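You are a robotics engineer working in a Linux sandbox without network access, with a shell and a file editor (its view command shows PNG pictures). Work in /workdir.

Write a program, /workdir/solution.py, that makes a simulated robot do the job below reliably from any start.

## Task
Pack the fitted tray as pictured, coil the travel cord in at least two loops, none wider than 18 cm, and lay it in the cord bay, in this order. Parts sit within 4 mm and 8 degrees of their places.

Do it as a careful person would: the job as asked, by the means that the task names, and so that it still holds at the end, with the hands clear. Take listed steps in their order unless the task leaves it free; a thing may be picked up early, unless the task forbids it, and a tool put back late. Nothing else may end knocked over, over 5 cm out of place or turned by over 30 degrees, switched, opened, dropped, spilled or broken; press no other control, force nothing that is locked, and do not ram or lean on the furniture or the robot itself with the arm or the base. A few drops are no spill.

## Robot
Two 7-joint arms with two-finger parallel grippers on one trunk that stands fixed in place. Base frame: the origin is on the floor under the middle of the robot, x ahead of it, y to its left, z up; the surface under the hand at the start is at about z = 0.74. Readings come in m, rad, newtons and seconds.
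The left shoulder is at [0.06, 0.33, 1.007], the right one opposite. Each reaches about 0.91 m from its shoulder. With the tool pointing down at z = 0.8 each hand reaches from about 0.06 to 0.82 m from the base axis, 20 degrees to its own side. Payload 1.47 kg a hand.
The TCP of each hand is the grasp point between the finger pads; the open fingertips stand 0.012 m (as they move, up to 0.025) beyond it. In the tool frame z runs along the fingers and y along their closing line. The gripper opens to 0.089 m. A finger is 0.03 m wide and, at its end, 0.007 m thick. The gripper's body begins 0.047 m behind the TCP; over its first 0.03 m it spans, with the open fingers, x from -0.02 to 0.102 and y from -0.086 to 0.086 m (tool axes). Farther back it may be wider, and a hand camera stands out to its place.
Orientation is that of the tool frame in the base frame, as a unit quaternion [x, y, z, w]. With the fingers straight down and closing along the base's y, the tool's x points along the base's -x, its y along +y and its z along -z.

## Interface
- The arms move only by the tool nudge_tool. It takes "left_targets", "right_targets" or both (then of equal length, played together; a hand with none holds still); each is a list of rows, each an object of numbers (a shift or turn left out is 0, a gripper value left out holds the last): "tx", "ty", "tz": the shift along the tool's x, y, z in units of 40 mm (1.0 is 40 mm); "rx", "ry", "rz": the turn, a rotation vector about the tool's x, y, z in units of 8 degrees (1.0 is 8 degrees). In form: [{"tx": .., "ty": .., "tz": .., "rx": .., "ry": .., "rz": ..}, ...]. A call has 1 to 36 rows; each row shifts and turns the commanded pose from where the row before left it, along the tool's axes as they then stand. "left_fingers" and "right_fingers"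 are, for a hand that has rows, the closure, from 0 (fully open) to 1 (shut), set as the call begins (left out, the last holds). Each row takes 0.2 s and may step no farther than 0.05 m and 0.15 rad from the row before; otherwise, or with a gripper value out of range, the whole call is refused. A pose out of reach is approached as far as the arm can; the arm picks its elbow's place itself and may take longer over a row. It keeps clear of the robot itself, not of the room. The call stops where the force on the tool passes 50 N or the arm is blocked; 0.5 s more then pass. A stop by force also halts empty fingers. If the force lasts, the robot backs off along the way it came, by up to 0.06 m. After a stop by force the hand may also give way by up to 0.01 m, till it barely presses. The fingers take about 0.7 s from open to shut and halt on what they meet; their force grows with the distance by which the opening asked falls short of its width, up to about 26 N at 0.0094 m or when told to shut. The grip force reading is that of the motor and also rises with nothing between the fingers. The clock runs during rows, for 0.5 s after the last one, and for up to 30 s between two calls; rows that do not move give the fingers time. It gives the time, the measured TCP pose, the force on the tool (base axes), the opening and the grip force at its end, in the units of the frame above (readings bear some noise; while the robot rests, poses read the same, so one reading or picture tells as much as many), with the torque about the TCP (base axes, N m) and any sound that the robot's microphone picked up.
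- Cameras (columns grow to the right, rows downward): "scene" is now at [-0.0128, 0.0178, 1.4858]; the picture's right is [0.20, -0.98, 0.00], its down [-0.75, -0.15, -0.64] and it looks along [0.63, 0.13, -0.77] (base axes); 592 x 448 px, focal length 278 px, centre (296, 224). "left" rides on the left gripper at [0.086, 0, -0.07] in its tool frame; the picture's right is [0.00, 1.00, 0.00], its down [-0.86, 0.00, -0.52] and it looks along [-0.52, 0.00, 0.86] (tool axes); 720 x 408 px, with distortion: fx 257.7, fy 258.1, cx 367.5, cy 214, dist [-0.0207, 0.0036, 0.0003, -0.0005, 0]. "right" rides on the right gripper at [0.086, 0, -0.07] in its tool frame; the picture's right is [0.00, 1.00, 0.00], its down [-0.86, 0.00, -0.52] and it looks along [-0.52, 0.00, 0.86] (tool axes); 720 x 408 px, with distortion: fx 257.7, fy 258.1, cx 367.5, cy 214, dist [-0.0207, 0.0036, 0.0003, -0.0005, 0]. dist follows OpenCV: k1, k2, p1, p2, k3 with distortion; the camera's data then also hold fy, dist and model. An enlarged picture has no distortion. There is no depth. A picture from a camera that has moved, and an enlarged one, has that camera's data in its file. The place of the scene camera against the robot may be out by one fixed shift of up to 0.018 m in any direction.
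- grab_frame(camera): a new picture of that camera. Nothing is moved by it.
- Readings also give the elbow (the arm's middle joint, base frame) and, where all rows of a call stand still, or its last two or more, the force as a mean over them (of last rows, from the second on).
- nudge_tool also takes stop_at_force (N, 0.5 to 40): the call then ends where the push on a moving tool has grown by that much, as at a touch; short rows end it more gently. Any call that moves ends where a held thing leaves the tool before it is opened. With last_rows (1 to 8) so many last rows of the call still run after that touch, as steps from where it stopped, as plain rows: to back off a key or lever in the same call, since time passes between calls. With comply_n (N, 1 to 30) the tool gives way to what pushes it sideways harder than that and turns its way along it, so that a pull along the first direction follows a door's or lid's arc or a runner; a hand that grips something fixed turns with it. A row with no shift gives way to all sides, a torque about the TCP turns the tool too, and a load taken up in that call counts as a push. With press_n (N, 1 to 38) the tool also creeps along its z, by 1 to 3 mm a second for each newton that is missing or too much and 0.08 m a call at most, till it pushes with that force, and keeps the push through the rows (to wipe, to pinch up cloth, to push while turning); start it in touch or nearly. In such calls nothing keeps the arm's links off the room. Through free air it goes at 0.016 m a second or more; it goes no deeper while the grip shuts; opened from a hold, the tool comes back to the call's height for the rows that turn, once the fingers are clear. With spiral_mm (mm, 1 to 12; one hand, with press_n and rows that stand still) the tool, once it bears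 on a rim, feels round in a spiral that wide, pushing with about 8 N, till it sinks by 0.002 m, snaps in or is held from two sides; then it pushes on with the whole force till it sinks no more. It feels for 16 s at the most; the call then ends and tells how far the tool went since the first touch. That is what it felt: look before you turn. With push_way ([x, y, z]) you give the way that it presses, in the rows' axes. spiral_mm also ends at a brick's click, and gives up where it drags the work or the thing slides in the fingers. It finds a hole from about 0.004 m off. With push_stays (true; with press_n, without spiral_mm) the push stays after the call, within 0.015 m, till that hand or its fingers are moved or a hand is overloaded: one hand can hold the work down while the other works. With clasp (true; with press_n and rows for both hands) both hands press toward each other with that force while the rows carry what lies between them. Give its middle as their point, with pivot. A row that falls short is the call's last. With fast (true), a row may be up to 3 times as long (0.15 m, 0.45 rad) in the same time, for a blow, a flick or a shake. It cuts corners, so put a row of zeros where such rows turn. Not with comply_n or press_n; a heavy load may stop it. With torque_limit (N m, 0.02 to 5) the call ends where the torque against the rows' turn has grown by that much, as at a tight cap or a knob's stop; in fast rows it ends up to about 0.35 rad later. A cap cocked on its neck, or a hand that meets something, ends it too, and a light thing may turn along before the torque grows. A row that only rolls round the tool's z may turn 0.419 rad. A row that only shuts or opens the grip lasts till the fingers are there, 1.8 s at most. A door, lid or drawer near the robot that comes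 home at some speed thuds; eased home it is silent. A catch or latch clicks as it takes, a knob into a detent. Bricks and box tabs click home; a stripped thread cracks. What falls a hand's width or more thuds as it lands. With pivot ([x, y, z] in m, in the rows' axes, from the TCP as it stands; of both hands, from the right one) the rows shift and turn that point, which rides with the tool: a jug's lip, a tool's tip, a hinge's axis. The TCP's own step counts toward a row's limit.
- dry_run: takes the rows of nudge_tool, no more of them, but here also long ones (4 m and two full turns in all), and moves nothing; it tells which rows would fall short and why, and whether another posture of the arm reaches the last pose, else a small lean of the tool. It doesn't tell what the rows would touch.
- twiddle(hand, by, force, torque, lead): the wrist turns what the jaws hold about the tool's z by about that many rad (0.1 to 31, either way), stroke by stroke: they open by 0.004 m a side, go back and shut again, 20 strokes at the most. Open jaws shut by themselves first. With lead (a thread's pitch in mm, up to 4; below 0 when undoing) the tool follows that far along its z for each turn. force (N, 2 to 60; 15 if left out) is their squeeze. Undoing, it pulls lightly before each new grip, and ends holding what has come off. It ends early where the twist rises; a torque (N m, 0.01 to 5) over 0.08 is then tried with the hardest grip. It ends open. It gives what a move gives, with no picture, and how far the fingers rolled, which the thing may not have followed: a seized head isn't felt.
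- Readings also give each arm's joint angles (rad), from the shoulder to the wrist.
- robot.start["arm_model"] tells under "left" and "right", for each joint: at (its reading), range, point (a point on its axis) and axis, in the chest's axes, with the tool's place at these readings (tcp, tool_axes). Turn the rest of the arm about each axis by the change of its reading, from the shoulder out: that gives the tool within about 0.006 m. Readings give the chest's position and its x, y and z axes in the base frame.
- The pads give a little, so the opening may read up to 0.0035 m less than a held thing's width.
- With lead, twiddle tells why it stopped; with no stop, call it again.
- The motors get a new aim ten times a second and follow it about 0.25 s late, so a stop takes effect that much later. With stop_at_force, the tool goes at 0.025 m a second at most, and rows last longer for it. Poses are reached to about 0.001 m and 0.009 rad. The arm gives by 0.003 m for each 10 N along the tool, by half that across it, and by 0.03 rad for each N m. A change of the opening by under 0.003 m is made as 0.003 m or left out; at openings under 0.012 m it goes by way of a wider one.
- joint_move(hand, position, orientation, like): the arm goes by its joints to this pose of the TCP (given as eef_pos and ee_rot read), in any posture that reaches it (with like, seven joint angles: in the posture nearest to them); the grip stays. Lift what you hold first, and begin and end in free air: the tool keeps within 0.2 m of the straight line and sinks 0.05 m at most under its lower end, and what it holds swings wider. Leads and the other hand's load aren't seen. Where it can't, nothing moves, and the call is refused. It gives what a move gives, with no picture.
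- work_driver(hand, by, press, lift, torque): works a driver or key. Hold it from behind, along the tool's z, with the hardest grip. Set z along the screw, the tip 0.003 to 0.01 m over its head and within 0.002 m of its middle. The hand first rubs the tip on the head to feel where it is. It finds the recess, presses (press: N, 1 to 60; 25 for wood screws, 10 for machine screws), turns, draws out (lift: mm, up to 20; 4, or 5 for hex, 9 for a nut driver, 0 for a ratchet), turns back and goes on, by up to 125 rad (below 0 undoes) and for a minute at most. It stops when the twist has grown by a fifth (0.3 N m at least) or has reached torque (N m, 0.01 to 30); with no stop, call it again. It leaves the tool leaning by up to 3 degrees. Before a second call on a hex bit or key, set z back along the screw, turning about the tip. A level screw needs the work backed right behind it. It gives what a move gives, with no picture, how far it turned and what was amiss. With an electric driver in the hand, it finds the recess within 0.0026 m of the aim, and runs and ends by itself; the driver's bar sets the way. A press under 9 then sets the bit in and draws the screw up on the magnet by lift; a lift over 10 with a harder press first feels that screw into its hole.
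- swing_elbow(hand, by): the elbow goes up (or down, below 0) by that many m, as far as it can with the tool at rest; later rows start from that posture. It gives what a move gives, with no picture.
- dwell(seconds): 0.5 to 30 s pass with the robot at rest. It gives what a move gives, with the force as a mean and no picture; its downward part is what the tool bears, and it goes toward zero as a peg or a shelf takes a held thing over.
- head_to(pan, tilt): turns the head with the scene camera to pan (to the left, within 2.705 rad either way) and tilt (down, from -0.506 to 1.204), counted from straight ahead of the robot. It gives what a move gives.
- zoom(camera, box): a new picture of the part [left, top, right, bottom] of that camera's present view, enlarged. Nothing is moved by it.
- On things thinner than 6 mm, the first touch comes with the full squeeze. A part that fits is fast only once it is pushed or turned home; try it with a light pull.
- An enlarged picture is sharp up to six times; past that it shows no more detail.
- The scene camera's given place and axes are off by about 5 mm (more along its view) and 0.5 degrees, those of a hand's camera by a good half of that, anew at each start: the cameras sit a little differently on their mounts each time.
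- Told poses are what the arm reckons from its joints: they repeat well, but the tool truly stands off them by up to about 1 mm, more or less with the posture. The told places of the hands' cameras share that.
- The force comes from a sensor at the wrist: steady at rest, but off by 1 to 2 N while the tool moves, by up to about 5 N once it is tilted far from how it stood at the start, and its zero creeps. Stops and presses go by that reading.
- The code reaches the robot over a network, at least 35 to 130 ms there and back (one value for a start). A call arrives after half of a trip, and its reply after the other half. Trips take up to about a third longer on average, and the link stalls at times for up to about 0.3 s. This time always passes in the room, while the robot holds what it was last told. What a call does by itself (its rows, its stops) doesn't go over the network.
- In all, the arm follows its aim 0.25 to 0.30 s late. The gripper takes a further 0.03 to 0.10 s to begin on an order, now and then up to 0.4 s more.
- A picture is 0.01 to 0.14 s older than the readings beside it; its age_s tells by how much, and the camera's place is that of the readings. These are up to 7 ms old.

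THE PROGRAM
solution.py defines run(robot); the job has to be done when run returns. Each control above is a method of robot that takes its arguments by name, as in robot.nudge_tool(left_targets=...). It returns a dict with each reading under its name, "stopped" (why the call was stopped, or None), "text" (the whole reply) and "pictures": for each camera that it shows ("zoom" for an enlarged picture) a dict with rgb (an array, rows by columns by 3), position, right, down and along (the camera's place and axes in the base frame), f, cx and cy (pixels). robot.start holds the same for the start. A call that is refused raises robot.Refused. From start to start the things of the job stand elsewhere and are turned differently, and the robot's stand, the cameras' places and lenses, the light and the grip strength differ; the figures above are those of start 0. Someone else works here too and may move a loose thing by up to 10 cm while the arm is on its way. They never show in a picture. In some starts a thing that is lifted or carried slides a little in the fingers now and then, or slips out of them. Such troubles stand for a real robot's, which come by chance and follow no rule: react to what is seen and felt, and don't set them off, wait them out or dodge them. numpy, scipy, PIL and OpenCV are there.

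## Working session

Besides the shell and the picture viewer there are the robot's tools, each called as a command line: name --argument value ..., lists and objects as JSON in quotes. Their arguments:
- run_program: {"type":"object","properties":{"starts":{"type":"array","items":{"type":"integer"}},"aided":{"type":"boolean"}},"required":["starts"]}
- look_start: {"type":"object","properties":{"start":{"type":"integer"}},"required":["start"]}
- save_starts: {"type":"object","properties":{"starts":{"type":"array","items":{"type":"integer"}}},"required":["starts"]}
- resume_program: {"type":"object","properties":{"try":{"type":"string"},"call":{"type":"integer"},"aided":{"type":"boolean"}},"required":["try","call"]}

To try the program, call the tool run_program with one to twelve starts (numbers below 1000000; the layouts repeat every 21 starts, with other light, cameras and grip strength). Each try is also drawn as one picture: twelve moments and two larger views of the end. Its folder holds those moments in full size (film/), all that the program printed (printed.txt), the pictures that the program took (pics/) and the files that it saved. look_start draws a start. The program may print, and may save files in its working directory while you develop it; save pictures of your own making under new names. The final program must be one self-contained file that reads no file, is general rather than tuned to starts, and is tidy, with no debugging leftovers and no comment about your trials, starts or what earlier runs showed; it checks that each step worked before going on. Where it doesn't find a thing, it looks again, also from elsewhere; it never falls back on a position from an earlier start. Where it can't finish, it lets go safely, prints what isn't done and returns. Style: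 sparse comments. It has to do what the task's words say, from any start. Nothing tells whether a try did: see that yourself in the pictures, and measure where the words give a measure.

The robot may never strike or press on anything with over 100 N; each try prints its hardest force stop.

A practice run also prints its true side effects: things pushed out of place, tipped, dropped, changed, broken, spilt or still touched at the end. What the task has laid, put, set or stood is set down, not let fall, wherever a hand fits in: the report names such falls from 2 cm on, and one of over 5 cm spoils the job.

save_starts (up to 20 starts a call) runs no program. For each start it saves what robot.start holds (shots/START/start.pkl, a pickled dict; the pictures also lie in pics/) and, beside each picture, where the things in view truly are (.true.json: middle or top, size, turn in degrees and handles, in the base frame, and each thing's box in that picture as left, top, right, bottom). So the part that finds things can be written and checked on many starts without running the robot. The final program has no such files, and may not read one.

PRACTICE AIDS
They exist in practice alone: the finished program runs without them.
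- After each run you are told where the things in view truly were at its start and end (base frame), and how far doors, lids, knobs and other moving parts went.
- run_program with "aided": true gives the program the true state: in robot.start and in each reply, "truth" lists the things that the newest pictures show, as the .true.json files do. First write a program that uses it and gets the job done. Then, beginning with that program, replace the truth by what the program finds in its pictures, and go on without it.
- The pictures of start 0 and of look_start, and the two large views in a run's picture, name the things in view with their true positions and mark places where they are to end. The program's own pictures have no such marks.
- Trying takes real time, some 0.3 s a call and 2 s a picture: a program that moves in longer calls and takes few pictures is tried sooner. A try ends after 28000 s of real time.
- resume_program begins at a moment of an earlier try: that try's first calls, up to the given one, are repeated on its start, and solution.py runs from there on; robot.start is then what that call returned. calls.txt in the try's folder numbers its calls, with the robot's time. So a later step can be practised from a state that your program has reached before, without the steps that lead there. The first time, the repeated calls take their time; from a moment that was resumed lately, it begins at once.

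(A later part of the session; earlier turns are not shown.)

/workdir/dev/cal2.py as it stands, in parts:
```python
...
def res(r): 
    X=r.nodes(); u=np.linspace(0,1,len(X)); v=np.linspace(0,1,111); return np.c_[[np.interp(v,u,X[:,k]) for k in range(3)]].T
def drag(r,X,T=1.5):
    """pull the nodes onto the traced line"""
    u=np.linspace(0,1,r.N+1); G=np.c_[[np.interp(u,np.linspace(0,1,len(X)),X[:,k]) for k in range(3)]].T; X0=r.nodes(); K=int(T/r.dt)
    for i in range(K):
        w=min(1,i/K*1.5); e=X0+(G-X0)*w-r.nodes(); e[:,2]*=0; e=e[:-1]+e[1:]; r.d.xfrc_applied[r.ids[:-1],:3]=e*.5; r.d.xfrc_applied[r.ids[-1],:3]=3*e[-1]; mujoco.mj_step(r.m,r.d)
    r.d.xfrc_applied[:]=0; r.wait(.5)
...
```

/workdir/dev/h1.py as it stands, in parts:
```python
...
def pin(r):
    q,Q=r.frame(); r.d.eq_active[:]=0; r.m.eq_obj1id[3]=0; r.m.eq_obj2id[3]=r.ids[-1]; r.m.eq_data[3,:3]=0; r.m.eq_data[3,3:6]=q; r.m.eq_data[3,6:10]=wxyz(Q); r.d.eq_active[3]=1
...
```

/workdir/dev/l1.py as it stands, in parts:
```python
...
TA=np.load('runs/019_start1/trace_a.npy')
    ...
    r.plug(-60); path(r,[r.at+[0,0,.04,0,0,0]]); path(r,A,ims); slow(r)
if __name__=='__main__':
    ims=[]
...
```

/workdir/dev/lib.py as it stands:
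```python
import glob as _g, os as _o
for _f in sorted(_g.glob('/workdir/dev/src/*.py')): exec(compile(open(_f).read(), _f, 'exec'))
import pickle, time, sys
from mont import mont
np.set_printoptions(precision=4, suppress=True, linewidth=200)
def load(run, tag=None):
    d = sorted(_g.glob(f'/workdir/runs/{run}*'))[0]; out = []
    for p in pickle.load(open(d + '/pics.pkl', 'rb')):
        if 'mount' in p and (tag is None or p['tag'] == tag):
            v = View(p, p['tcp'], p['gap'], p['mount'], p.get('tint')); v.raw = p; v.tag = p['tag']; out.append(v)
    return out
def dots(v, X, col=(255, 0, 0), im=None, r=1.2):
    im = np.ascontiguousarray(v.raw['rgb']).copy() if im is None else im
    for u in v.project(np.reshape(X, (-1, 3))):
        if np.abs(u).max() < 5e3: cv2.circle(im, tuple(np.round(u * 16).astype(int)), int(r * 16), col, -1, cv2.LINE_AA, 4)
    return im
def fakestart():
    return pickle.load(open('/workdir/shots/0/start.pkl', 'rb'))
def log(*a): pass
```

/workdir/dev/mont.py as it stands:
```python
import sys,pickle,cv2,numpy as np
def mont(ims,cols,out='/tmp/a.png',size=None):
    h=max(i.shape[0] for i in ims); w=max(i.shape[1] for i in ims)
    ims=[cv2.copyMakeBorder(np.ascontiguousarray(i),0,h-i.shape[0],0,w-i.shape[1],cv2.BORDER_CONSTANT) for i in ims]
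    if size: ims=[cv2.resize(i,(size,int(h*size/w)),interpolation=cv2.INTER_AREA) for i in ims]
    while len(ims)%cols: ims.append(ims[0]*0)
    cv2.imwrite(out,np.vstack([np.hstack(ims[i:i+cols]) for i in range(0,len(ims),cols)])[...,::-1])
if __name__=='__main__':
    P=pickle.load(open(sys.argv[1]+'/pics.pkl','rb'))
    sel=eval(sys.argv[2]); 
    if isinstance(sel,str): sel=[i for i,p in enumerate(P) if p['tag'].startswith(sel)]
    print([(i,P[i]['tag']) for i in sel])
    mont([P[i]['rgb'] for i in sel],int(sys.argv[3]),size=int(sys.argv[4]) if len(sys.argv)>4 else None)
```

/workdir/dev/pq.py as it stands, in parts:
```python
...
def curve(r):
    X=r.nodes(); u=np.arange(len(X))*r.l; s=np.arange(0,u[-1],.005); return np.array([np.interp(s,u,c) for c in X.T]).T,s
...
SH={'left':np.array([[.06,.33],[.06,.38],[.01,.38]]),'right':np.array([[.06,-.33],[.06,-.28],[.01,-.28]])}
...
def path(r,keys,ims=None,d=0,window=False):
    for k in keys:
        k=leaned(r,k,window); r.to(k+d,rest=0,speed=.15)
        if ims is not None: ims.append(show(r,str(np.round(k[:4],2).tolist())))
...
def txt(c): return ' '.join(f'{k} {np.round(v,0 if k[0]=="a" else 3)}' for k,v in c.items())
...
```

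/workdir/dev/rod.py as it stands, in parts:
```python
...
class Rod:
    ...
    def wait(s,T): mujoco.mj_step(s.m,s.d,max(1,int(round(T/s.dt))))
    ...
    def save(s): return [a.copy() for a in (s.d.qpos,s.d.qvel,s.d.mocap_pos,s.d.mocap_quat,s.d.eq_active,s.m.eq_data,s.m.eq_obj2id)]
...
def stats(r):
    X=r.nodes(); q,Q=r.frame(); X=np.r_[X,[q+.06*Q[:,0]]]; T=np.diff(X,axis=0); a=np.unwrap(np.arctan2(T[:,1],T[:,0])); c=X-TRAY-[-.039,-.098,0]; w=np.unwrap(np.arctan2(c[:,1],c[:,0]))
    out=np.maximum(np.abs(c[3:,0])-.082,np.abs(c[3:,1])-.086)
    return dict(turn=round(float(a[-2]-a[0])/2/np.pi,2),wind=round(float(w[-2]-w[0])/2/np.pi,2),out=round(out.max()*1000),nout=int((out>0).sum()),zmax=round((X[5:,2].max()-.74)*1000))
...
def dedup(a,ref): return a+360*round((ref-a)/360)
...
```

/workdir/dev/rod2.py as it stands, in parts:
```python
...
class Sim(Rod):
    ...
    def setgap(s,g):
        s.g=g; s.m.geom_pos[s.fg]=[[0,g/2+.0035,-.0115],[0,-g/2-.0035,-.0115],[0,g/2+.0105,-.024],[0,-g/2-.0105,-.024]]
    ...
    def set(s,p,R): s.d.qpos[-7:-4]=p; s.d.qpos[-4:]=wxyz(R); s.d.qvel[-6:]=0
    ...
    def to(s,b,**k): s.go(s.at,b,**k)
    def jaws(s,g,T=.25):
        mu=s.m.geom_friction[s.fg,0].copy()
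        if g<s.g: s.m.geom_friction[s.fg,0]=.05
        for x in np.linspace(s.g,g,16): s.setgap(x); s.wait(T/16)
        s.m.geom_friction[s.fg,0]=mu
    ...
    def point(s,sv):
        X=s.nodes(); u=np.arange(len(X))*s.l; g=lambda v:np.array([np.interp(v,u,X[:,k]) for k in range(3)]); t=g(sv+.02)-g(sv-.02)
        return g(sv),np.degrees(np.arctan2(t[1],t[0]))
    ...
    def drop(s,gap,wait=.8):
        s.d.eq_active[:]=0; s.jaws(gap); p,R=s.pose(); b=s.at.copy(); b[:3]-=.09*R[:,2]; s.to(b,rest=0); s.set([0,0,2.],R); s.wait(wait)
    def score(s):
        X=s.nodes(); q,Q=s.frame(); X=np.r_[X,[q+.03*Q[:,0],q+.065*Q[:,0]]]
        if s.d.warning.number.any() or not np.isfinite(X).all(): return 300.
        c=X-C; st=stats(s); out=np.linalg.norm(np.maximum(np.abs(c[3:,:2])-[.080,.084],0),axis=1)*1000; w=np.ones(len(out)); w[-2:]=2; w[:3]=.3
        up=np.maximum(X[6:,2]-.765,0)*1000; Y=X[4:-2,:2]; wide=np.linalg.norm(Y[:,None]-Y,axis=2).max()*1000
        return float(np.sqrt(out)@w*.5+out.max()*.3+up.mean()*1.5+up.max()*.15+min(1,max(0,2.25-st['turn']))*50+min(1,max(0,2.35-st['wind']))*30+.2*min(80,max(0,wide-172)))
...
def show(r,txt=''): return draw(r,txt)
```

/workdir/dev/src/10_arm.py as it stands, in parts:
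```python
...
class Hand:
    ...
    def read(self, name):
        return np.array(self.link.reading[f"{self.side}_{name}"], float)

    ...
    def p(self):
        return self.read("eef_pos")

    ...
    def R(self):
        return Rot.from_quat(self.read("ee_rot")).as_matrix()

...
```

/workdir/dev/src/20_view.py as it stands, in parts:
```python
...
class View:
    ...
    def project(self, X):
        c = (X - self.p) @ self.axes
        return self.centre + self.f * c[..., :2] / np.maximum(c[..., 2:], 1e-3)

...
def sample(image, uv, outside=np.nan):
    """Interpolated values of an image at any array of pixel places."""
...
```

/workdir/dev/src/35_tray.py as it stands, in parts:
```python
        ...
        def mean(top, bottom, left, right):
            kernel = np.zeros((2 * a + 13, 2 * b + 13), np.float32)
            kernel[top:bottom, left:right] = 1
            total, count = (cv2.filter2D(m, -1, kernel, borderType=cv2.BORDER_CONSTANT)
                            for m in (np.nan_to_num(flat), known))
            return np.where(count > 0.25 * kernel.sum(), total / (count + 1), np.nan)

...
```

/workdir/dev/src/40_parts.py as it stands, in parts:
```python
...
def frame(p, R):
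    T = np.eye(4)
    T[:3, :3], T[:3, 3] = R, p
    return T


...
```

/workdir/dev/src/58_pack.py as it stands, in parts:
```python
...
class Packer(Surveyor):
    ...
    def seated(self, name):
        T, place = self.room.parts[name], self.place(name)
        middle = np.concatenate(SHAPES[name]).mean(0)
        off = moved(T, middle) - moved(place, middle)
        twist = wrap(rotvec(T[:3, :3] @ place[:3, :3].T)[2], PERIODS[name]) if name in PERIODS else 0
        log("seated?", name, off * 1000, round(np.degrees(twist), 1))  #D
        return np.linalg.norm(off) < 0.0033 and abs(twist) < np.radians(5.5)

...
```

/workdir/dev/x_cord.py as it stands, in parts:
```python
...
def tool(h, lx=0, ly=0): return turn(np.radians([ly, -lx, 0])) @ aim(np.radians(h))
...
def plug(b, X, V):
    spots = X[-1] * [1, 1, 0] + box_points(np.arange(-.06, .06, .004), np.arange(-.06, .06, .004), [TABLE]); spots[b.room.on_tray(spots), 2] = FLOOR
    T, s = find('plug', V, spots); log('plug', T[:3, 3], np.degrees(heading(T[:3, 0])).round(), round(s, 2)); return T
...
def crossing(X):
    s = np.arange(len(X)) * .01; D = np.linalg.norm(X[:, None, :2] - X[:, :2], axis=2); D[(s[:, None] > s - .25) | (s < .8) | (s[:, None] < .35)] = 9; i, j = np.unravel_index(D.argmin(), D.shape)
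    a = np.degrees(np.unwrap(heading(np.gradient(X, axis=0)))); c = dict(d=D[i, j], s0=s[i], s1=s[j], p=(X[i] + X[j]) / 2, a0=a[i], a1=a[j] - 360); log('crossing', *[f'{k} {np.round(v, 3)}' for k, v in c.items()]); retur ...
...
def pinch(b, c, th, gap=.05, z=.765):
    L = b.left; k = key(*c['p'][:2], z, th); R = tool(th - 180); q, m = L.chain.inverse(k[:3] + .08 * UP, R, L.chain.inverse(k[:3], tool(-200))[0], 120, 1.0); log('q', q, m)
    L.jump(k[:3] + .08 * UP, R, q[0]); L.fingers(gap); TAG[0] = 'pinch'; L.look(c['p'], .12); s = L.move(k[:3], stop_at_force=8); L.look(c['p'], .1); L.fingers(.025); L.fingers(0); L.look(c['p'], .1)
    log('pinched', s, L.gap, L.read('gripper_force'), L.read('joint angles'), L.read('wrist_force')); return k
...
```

View /tmp/a.png

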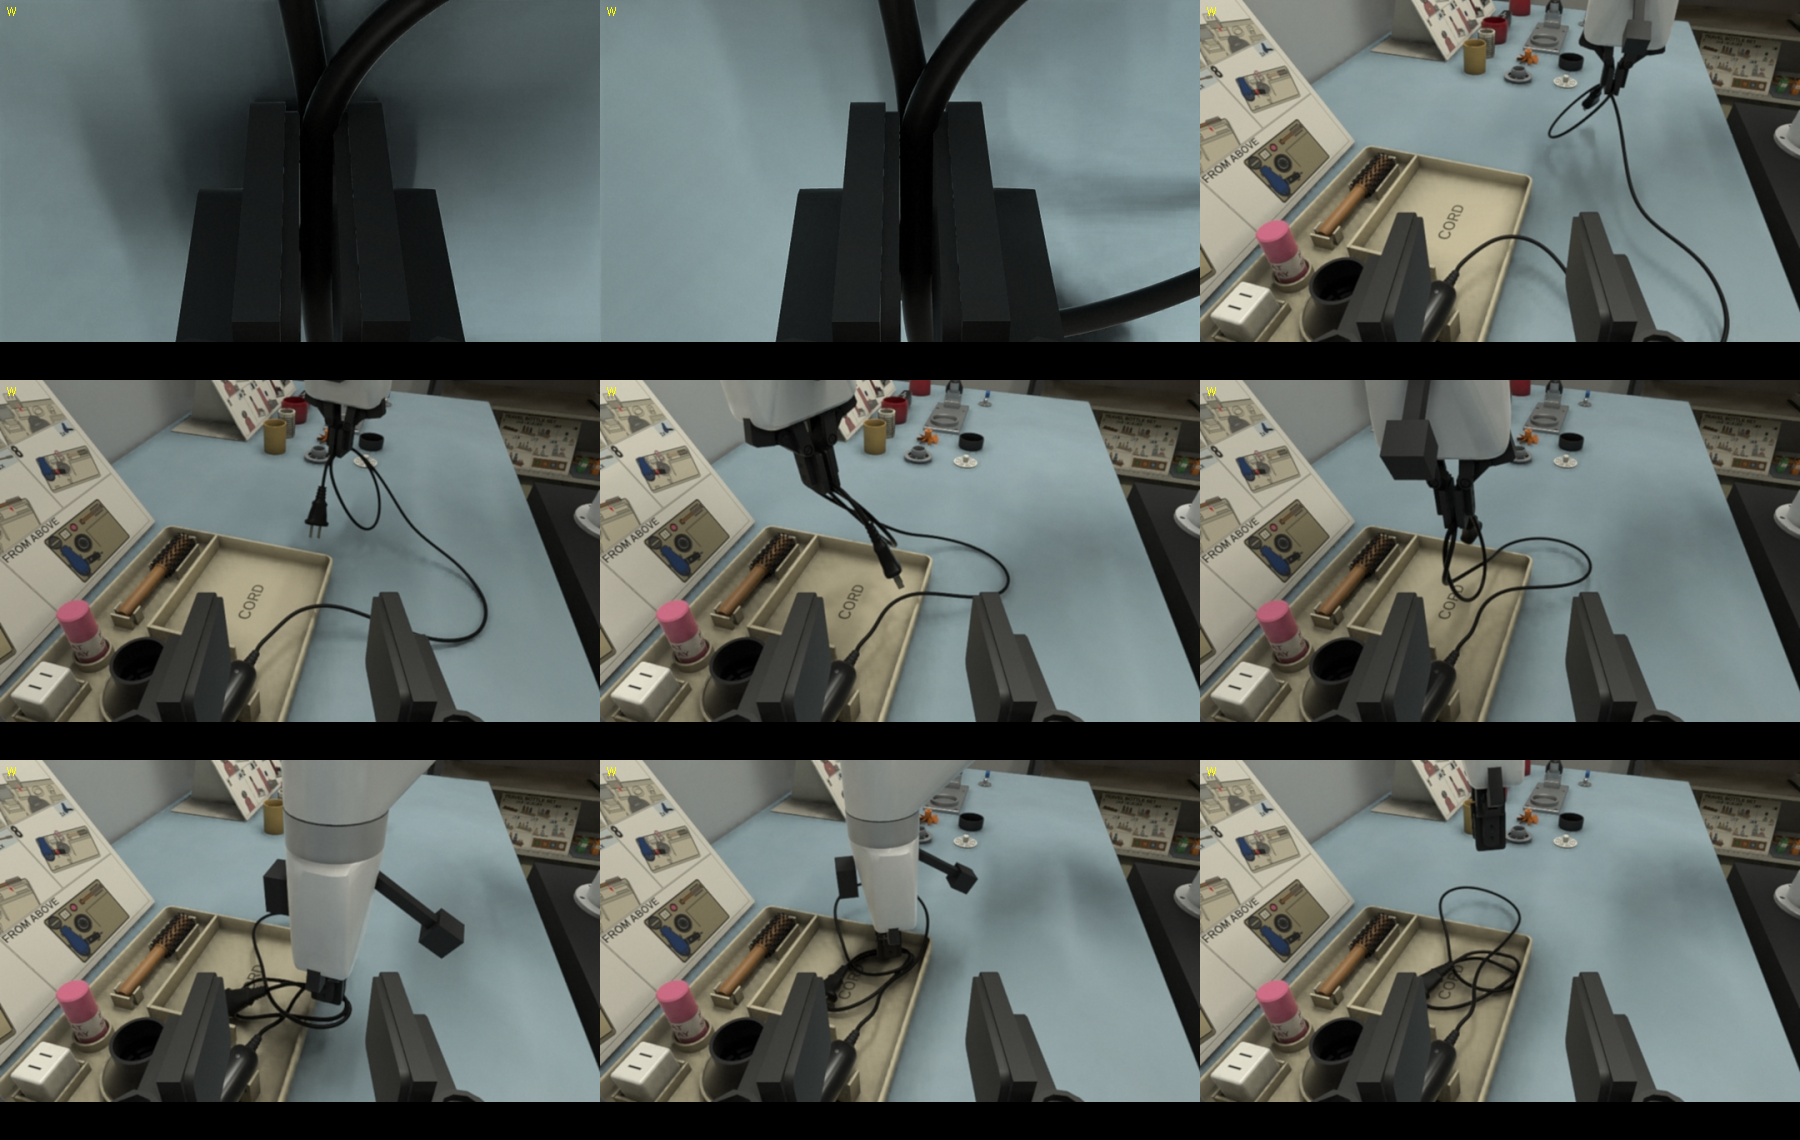

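```bash
cd /workdir
grep -n "def drag" -A8 dev/cal2.py; grep -n "def out" -A3 dev/p3.py; cat dev/cal4.py | head -30
cat > dev/r1.py <<'E'
import lib
from l1 import *
V=lib.load('026','w'); X=np.load('runs/023_start1/trace_d.npy')
def mk(**k):
    a=dict(Lg=.142,gj=1.4,mu=.6,mutray=.45,muc=.7,mplug=.024,dr=(-.03,-.24,-.115),dz=-.001,drop=.029,lscale=1.013,mroot=1.9,tau=.032,N=44); a.update(k)
    r=Sim(**a); seated(r); r.sh=SH['right'][0]; drag(r,TA,2.5)
    r.plug(-60); path(r,[r.at+[0,0,.04,0,0,0],[.40,-.55,1.0,-80],[.45,-.5,.9,-60],[.62,-.34,.8,10],[.72,-.25,.8,60],[.68,-.12,.82,130],[.56,-.07,.83,200],[.48,-.11,.81,270],[.375,-.155,.785,266],[.345,-.2,.7665,255]])
    drag(r,X,1.5); return r
def pts(r): q,Q=r.frame(); return np.r_[curve(r)[0][::2],[q+u*Q[:,0] for u in (.02,.04,.06)]]
def replay(**k):
    r=mk(**k); c=crossing(r); print(txt(c)); pin(r); r.set([0,0,2.],np.eye(3)); idx=pinch(r,c,gap=.07); r.d.eq_active[3]=0; print(idx); S=[]
    for K in ([r.at+[0,0,.04,0,0,0],[.42,-.19,.88,-85]],[[.52,-.17,.9,75]],[[.604,.029,.938,152,-8,-2]],[[.479,-.002,.91,142,-15,-4],[.56,.049,.921,280,-4,0]],[[.483,.056,.821,355,-3,-1]],[[.555,-.045,.776,385,-2.6,-1.3]]):
        path(r,K); r.wait(.5); S.append(pts(r))
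    r.drop(.02,.8); S.append(pts(r)); return S
if __name__=='__main__':
    A=replay(); B=replay(gj=.25); ims=[]
    for v,a,b in zip(V[2:],A,B):
        im=lib.dots(v,b,(0,255,0),lib.dots(v,a,r=1.5),r=1.5); ims.append(cv2.resize(im,(600,340),interpolation=cv2.INTER_AREA))
    ims=ims[:6]; cv2.imwrite('/tmp/a.png',np.vstack([np.hstack(ims[:3]),np.hstack(ims[3:])])[...,::-1])
E
rm -f /tmp/a.png; time python3 dev/r1.py
```

```text
6:def drag(r,X,T=1.5):
7-    """pull the nodes onto the traced line"""
8-    u=np.linspace(0,1,r.N+1); G=np.c_[[np.interp(u,np.linspace(0,1,len(X)),X[:,k]) for k in range(3)]].T; X0=r.nodes(); K=int(T/r.dt)
9-    for i in range(K):
10-        w=min(1,i/K*1.5); e=X0+(G-X0)*w-r.nodes(); e[:,2]*=0; e=e[:-1]+e[1:]; r.d.xfrc_applied[r.ids[:-1],:3]=e*.5; r.d.xfrc_applied[r.ids[-1],:3]=3*e[-1]; mujoco.mj_step(r.m,r.d)
11-    r.d.xfrc_applied[:]=0; r.wait(.5)
12-def as007(r):
13-    r.wait(.3); p=D0[0]+D0[1]@gD; place=D1[0]+gD; carry(r,p+[0,-.01,.1],D0[1]@GD,.1)
14-    for q in ([.5,.38,.88],[.38,.3,.86],[.38,.05,.86],place+[0,-.03,.07],place+[0,0,.05]): carry(r,q,GD)
17:def out(ims,c,f=.8): sheet(ims,c); cv2.imwrite('/tmp/a.png',cv2.resize(cv2.imread('/tmp/a.png'),None,fx=f,fy=f,interpolation=cv2.INTER_AREA))
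18-if __name__=='__main__':
19-    ims=[]
20-    for seed,s0,tail in ((0,.52,.11),(1,.52,.11),(2,.48,.18),(3,.48,.18),(4,.52,.18),(5,.46,.12)):
from h1 import *; from cal2 import res
TR={t:np.load(f'runs/019_start1/trace_{t}.npy') for t in 'abc'}
def grab(r,c,h,z=.766):
    a=np.radians(h); d=dirn(h); c=np.array([*c,.748]); p=c-.006*d; p[2]=z; F=Rot.from_euler('ZY',[a,-.03]).as_matrix(); R=aim(a); r.setgap(.045); r.set(p,R); r.at=np.r_[p,h,0,0]; r.weld([r.N]); r.m.eq_data[0,3:6]=R.T@(c-.0345*F[:,0]-p); r.m.eq_data[0,6:10]=wxyz(R.T@F); r.wait(.2); r.setgap(.0275)
def mark(r,X):
    im=show(r)
    for p in X[::2]: cv2.circle(im,(int((.32-p[1])*380),int((.76-p[0])*380)),1,(200,0,200),-1)
    return im
def play(kw,ims=None):
    r=Sim(**kw); seated(r); drag(r,TR['a'],2.5); e=[]
    def cmp(t):
        e.append(np.linalg.norm(res(r)-TR[t],axis=1).mean()*1000)
        if ims is not None: ims.append(mark(r,TR[t]))
    cmp('a'); grab(r,(.5048,-.2402),-29); r.sh=SH['right'][0]
    for k in (r.at+[0,0,.04,0,0,0],(.40,-.55,1.0,-80),(.45,-.50,.90,-60),(.62,-.34,.80,10),(.68,-.29,.79,40),(.68,-.29,.7665,40)): r.to(np.array(k,float),speed=.125,rest=0)
    r.wait(.5); r.drop(.045,1); cmp('b'); grab(r,(.692,-.2875),13)
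    for k in (r.at+[0,0,.03,0,0,0],(.72,-.25,.80,60),(.68,-.12,.82,130),(.56,-.07,.83,200),(.48,-.11,.81,270),(.375,-.155,.785,266),(.37,-.16,.7665,266)): r.to(np.array(k,float),speed=.1,rest=0)
    r.wait(.5); r.held=res(r); r.c=crossing(r)
    if ims is not None: ims.append(show(r))
    r.drop(.045,2); cmp('c'); return r,e
BASE=dict(Lg=.137,gj=1.4,mu=.465,mutray=.45,muc=.7,mplug=.0257,dr=(-.03,-.24,-.115),dz=-.001,drop=.029,lscale=1.013,mroot=1.9,tau=.032)
if __name__=='__main__':
    ims=[]; H=[]
    for kw in ({},dict(muplug=.3),dict(mplug=.015),dict(Lg=.16),dict(mu=.3),dict(tau=.01)):
        r,e=play({**BASE,**kw},ims); print(kw,np.round(e,1),txt(r.c)); H.append(r.held)
    out(ims,8,.8)
    from shape import View
    p=[p for p in pickle.load(open('runs/019_start1/pics.pkl','rb')) if p['tag']=='held'][0]; v=View(p); im=np.ascontiguousarray(p['rgb'])
    for u in v.proj(H[0]): cv2.circle(im,tuple(int(x) for x in u),1,(255,0,0),-1)
    a=cv2.imread('/tmp/a.png'); im=cv2.resize(im[...,::-1],None,fx=1.3,fy=1.3)[80:480]; cv2.imwrite('/tmp/a.png',np.vstack([a,np.pad(im,((0,0),(0,a.shape[1]-im.shape[1]),(0,0)))]))
d 0.002 s0 0.695 s1 1.045 tail 0.06 p [ 0.385 -0.119  0.745] a0 -54.0 a1 -137.0 dz 0.005 z 0.747
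[27, 41]
d 0.002 s0 0.695 s1 1.045 tail 0.06 p [ 0.385 -0.119  0.745] a0 -54.0 a1 -137.0 dz 0.005 z 0.747
[27, 41]
real	0m9.529s
user	0m9.403s
sys	0m0.138s
```

View /tmp/a.png

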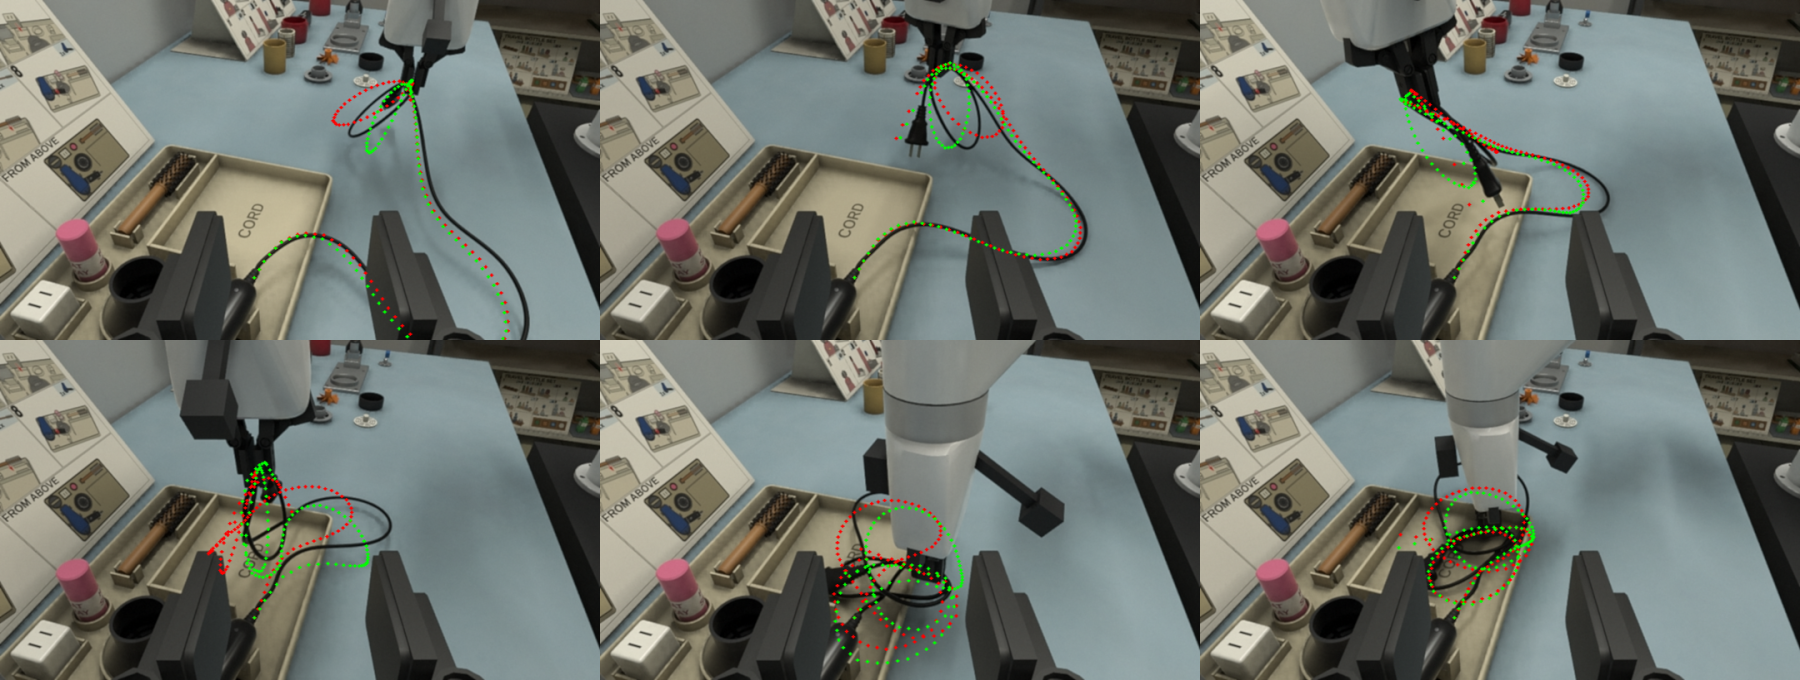

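```bash
cd /workdir && cat > dev/r2.py <<'E'
import lib
from l1 import *
from cal2 import res
def clamp(r,s0,s1,gap=.0058):
    """weld both strands into the fingers at these arc lengths"""
    p0,a0=r.point(s0); p1,a1=r.point(s1); a0=dedup(a0,-60); a1=dedup(a1,-130); th=(a0+a1)/2; p=(p0+p1)/2; k=np.array([p[0],p[1],.7655,th,0,0]); R=tool(th); r.d.eq_active[:]=0; r.m.eq_obj1id[:]=r.m.body('hand').id; r.setgap(.14); r.set(k[:3],R); r.at=k; G=[]
    for e,(s,z) in enumerate(((s0,.0222),(s1,.0168))):
        i=int(s/r.l); q,Q=r.frame(i); t=R[:,0]; ax=np.cross(Q[:,0],t); W=Rot.from_rotvec(ax/np.linalg.norm(ax)*np.arccos(Q[:,0]@t)).as_matrix()@Q
        r.m.eq_obj2id[e]=r.ids[i]; r.d.eq_active[e]=1; G.append((R.T@(q-k[:3]),np.array([-(s-i*r.l),0,z]),Rot.from_matrix(R.T@Q),Rot.from_matrix(R.T@W)))
    for u in np.linspace(0,1,13)[1:]:
        for e,(a,b,A,B) in enumerate(G): r.m.eq_data[e,:3]=0; r.m.eq_data[e,3:6]=a+u*(b-a); r.m.eq_data[e,6:10]=np.roll((A*Rot.from_rotvec(u*(A.inv()*B).as_rotvec())).as_quat(),1)
        r.wait(.03)
    r.jaws(gap+.004,.15)
def pts(r): q,Q=r.frame(); return np.r_[curve(r)[0][::2],[q+u*Q[:,0] for u in (.02,.04,.06)]]
def loop(r,end=(.36,-.18,.7665,260)):
    r.sh=SH['right'][0]; r.plug(-60); path(r,[r.at+[0,0,.04,0,0,0],[.40,-.55,1.0,-80],[.45,-.5,.9,-60],[.62,-.34,.8,10],[.72,-.25,.8,60],[.68,-.12,.82,130],[.56,-.07,.83,200],[.48,-.11,.81,270],[.375,-.155,.785,266],end])
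NAMES='Lg gj mu mplug dr0 dr1 dr2 mroot s0 s1 drop'.split(); X0=[.14,.7,.48,.024,-.03,-.24,-.115,1.9,.705,1.03,.029]; SIG=[.008,.15,.05,.004,.08,.06,.04,.3,.008,.008,.005]
def mk(x,**k):
    Lg,gj,mu,mp,a,b,c,mr,s0,s1,dp=x; r=Sim(Lg=Lg,gj=max(gj,.1),mu=mu,mutray=.45,muc=.7,mplug=max(mp,.005),dr=(a,b,c),dz=-.001,drop=max(dp,.005),lscale=1.013,mroot=max(mr,.5),tau=.032,N=40,**k); seated(r); return r
V=lib.load('026','w')[2:]; XD=np.load('runs/023_start1/trace_d.npy')
def dist(v):
    g=v.raw['rgb'].mean(2); m=g<.42*np.median(g); from scipy.ndimage import distance_transform_edt as edt
    return edt(~m).astype(np.float32)
DM=[dist(v) for v in V]
def replay(x):
    r=mk(x); drag(r,TA,1.5); e0=np.linalg.norm(res(r)-TA,axis=1).mean()*1000; loop(r); drag(r,XD,1.); clamp(r,*x[8:10]); S=[]
    for K in ([r.at+[0,0,.04,0,0,0],[.42,-.19,.88,-85]],[[.52,-.17,.9,75]],[[.604,.029,.938,152,-8,-2]],[[.479,-.002,.91,142,-15,-4],[.56,.049,.921,280,-4,0]],[[.483,.056,.821,355,-3,-1]],[[.555,-.045,.776,385,-2.6,-1.3]]):
        path(r,K); r.wait(.4); S.append(pts(r))
    return S,e0
def cost(x,g=0):
    try: S,e0=replay(x)
    except Exception: return 99
    E=[np.minimum(lib.sample(d,v.project(X),0)*np.linalg.norm(X-v.p,axis=1)/v.f*1000,25).mean() for v,d,X in zip(V,DM,S)]
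    return float(np.nan_to_num(np.mean(E)+.15*e0+.03*(((np.array(x)-X0)/SIG)**2).sum()/3,nan=99))
if __name__=='__main__':
    if len(sys.argv)>1: x,b=cma(cost,X0,SIG,100,lam=14,T=float(sys.argv[1])); np.save('dev/r2.npy',x)
    x=np.load('dev/r2.npy'); print(dict(zip(NAMES,x.round(3).tolist())),cost(x)); S,e=replay(x); print(e)
    ims=[cv2.resize(lib.dots(v,a,r=1.5),(600,340),interpolation=cv2.INTER_AREA) for v,a in zip(V,S)]; cv2.imwrite('/tmp/a.png',np.vstack([np.hstack(ims[:3]),np.hstack(ims[3:])])[...,::-1])
E
rm -f /tmp/a.png; python3 dev/r2.py 480 > /tmp/r2.log 2>&1; awk 'NR%4==1' /tmp/r2.log | cut -c1-150; tail -2 /tmp/r2.log
```

```text
0 6.31 7.17 s 0.9 [0.141, 0.754, 0.516, 0.024, -0.03, -0.247, -0.125, 2.022, 0.703, 1.031, 0.026]
4 5.73 6.99 s 0.77 [0.146, 0.732, 0.407, 0.023, -0.076, -0.245, -0.138, 2.135, 0.697, 1.028, 0.031]
8 6.07 6.42 s 0.63 [0.148, 0.755, 0.427, 0.025, -0.037, -0.247, -0.115, 2.308, 0.697, 1.03, 0.032]
12 5.91 6.4 s 0.47 [0.143, 0.739, 0.441, 0.026, -0.029, -0.254, -0.107, 2.381, 0.699, 1.027, 0.033]
16 5.57 6.21 s 0.39 [0.142, 0.774, 0.429, 0.027, 0.008, -0.252, -0.134, 2.389, 0.695, 1.028, 0.031]
20 5.65 6.06 s 0.31 [0.143, 0.751, 0.439, 0.025, 0.021, -0.233, -0.135, 2.453, 0.696, 1.026, 0.032]
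{'Lg': 0.143, 'gj': 0.766, 'mu': 0.426, 'mplug': 0.026, 'dr0': 0.017, 'dr1': -0.222, 'dr2': -0.127, 'mroot': 2.342, 's0': 0.695, 's1': 1.028, 'drop': 
{'Lg': 0.143, 'gj': 0.766, 'mu': 0.426, 'mplug': 0.026, 'dr0': 0.017, 'dr1': -0.222, 'dr2': -0.127, 'mroot': 2.342, 's0': 0.695, 's1': 1.028, 'drop': 0.032} 5.613147267392337
5.1379803166627855
```

View /tmp/a.png

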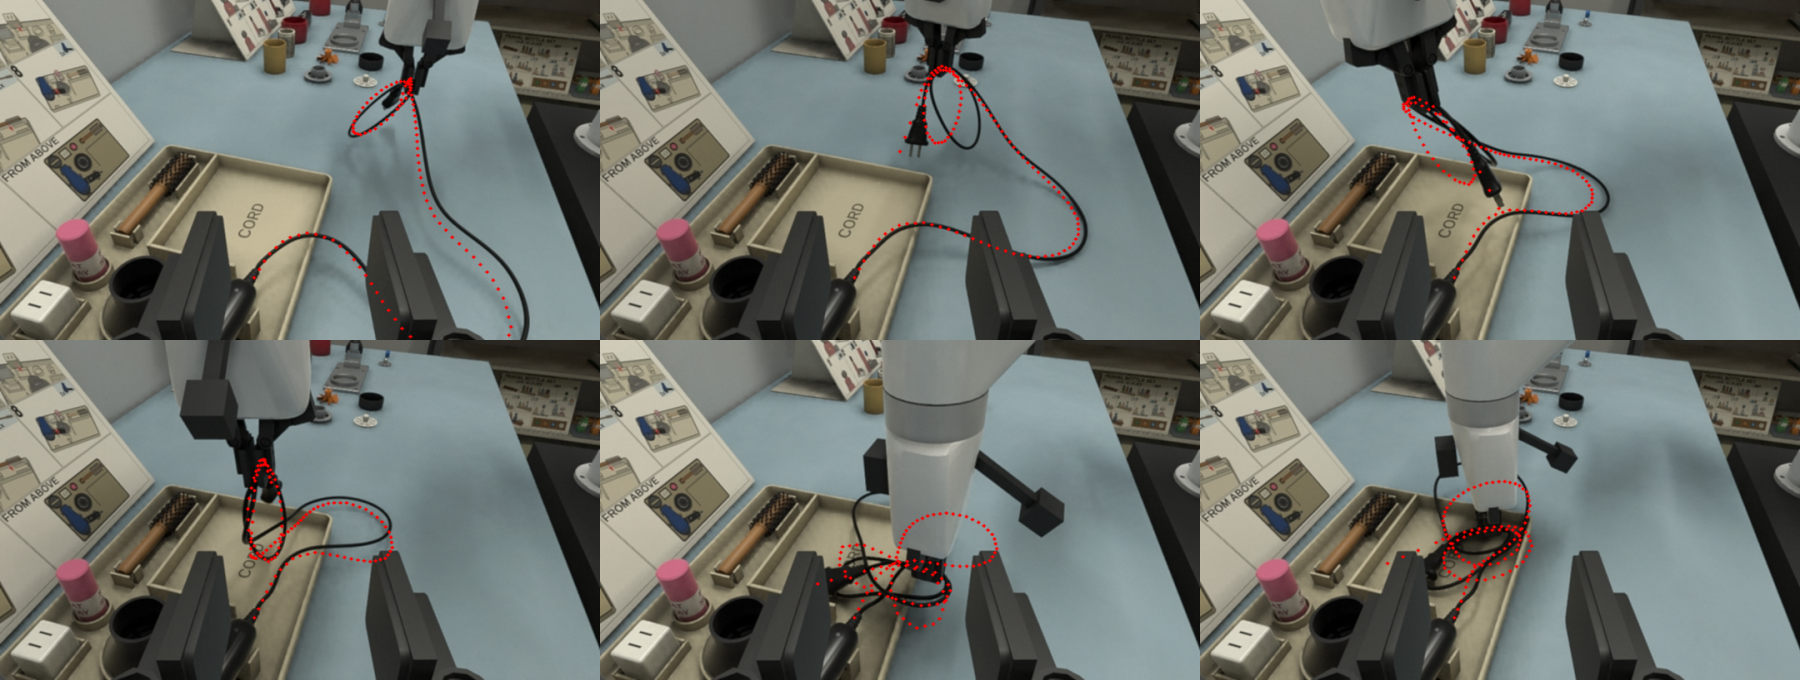

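```bash
cd /workdir
cat > dev/k1.py <<'E'
from l1 import *
from cal2 import res
exec(open('dev/r2.py').read().split("def clamp")[1].split("NAMES=")[0].join(["def clamp",""]))
def world5(seed,spread=1.):
    g=np.random.default_rng(seed); e=lambda v:np.exp(g.normal()*v*spread); n=lambda v:g.normal()*v*spread
    r=Sim(Lg=.143*e(.05),gj=.78*e(.12),mu=.44*e(.15),mutray=.45*e(.25),muc=.7*e(.3),mplug=.0255*e(.15),dr=(n(.1),-.23+n(.06),-.125+n(.04)),dz=-.001,drop=.031,lscale=1.013+n(.004),mroot=2.2,tau=.032,N=int(g.integers(39,44))); seated(r); drag(r,TA,1.5); return r
KEEP=lambda r:(r.d.qpos,r.d.qvel,r.d.eq_active,r.m.eq_data,r.m.eq_obj2id)
@functools.lru_cache(None)
def base(seed):
    r=world5(seed); loop(r,(.36,-.15,.7665,260)); return r,[a.copy() for a in KEEP(r)]
def held(seed,s0,tail):
    r,A=base(seed); r.d.warning.number[:]=0
    for a,b in zip(KEEP(r),A): a[:]=b
    r.d.qacc_warmstart[:]=0; r.bad=0; mujoco.mj_forward(r.m,r.d); r.sh=SH['right'][seed%3]; clamp(r,s0,1.105-tail)
    r.to(r.at+[0,0,.04,0,0,0],rest=0,speed=.25); r.to([.42,-.19,.88,-85],rest=0,speed=.25); r.to([.52,-.17,.9,75],rest=0,speed=.25); return r
def ground(p,m):
    x,y=(p-TRAY[:2]).T; h=np.where((np.abs(x)<.125+m)&(np.abs(y)<.188+m),.769,.74); h=np.where((np.abs(x+.039)<.082-m)&(np.abs(y+.098)<.086-m),.747,h)
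    for c,r,z in (((.01,.048),.04,.775),((.01,.048),.026,.801),((.09,.028),.014,.82),((.085,-.11),.017,.777),((.085,-.155),.017,.777),((-.082,.015),.008,.787),((-.078,.04),.017,.796),((-.07,.07),.018,.796),((-.06,.14),.05,.818),((.01,.14),.04,.818),((.09,.12),.05,.8)): h=np.where(np.hypot(x-c[0],y-c[1])<r+m,np.maximum(h,z),h)
    return h
def clear(K):
    P=np.concatenate([np.linspace(a,b,10) for a,b in zip(K,K[1:])]); pen=0
    for ax,ay in ((.015,.012),(.015,-.012),(-.015,.012),(-.015,-.012)):
        a=np.radians(P[:,3]); q=P[:,:2]+np.c_[ax*np.cos(a)-ay*np.sin(a),ax*np.sin(a)+ay*np.cos(a)]+.0245*np.radians(P[:,4:6])
        pen=np.maximum(pen,ground(q,.005)+.003-(P[:,2]-.0245))
    cam=P[:,:2]-.085*np.c_[np.cos(a),np.sin(a)]; pen=np.maximum(pen,ground(cam,.035)+.008-(P[:,2]+.047-.1*np.radians(np.hypot(*P[:,4:6].T))))
    return 150*np.maximum(pen,0).sum()
NK=6
def keys(x):
    x=np.array(x); K=np.zeros((NK,6)); K[:,:4]=x[2:2+4*NK].reshape(NK,4); l=x[2+4*NK:].reshape(3,2); K[[1,3,5],4:]=l; K[0,4:]=l[0]/2; K[2,4:]=(l[0]+l[1])/2; K[4,4:]=(l[1]+l[2])/2; return K
def play(x,seed,ims=None,noise=1.,gen=0):
    g=np.random.default_rng(seed+1000*gen); s0,tail=np.clip(x[0],.52,.70),np.clip(x[1],.05,.11); r=held(seed,s0+noise*g.normal()*.010,tail+noise*g.normal()*.008); K=keys(x)
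    r.bad+=300*(abs(s0-x[0])+abs(tail-x[1]))+1000*max(0,K[-1,2]-.785)+max(0,np.hypot(*K[-1,4:])-15)+np.maximum(0,K[:,3]-395).sum()+clear(np.r_[[r.at],K])+max(0,.36-(1.105-tail-s0))*300
    K[:,2]=np.maximum(K[:,2],.773)
    if ims is not None: ims.append(show(r))
    path(r,K,ims); r.held=r.score(); r.drop(.02,.6)
    if ims is not None: ims.append(show(r,'%.0f %.0f'%(r.held,r.score())))
    return r
def cost(x,gen):
    out=[]
    for k in range(2):
        r=play(x,(2*gen+k)%12,gen=gen); out.append(.5*min(r.held,150)+.5*min(r.score(),130)+r.bad)
    return np.mean(out)
INIT={'a':[.60,.06, .62,-.10,.88,90, .68,.03,.89,130, .62,.12,.89,200, .53,.10,.86,260, .52,.02,.81,310, .55,-.04,.778,340, 0,0,0,0,0,0],
      'b':[.62,.06, .66,-.20,.83,70, .68,-.05,.84,120, .63,.05,.85,180, .55,.06,.84,250, .53,-.01,.81,310, .57,-.045,.778,365, 0,0,0,0,0,0]}
SIG=[.015,.012]+[.035,.035,.025,22]*4+[.02,.025,.012,18]+[.012,.015,.003,14]+[9]*4+[6]*2
if __name__=='__main__':
    x0=INIT[sys.argv[2]] if sys.argv[2] in INIT else np.load(f'dev/k1_{sys.argv[2]}.npy'); f=float(sys.argv[4]) if len(sys.argv)>4 else 1
    x,b=cma(cost,x0,np.array(SIG)*f,400,lam=20,T=float(sys.argv[1])); np.save(f'dev/k1_{sys.argv[3]}.npy',x)
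E
cat > dev/k1v.py <<'E'
import sys; AR=sys.argv[1:]; sys.argv=sys.argv[:1]
from k1 import *
import os; os.system('rm -f /tmp/a.png')
x=INIT[AR[0]] if AR[0] in INIT else np.load(f'dev/k1_{AR[0]}.npy') if not AR[0].startswith('/') else eval(open(AR[0]).readlines()[-1].split(' ',5)[5]); ims=[]; t=time.time()
print(np.round(x[:2],3),keys(x).round(3).tolist())
for n,seed in enumerate(eval(AR[1])):
    I=[]; r=play(x,seed,I); ims+=I if n<int(AR[2]) else I[-2:]; print(seed,round(r.held),round(r.score()),round(r.bad),*stats(r).values(),end=' | ')
out(ims,8,.75); print(time.time()-t)
E
python3 dev/k1v.py a "[0,1]" 2; cp /tmp/a.png /tmp/a1.png; python3 dev/k1v.py b "[0,1]" 2; python3 -c "
import cv2,numpy as np; cv2.imwrite('/tmp/a.png',np.vstack([cv2.imread('/tmp/a1.png'),cv2.imread('/tmp/a.png')]))"
```

```text
[0.6  0.06] [[0.62, -0.1, 0.88, 90.0, 0.0, 0.0], [0.68, 0.03, 0.89, 130.0, 0.0, 0.0], [0.62, 0.12, 0.89, 200.0, 0.0, 0.0], [0.53, 0.1, 0.86, 260.0, 0.0, 0.0], [0.52, 0.02, 0.81, 310.0, 0.0, 0.0], [0.55, -0.04, 0.778, 340.0, 0.0, 0.0]]
0 102 218 0 0.23 0.43 104 22 67 | 1 49 77 0 2.08 2.41 80 9 40 | 4.100996494293213
[0.62 0.06] [[0.66, -0.2, 0.83, 70.0, 0.0, 0.0], [0.68, -0.05, 0.84, 120.0, 0.0, 0.0], [0.63, 0.05, 0.85, 180.0, 0.0, 0.0], [0.55, 0.06, 0.84, 250.0, 0.0, 0.0], [0.53, -0.01, 0.81, 310.0, 0.0, 0.0], [0.57, -0.045, 0.778, 365.0, 0.0, 0.0]]
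0 93 221 0 0.27 1.5 167 19 48 | 1 68 205 0 -0.34 -0.6 67 26 67 | 4.260867595672607
```

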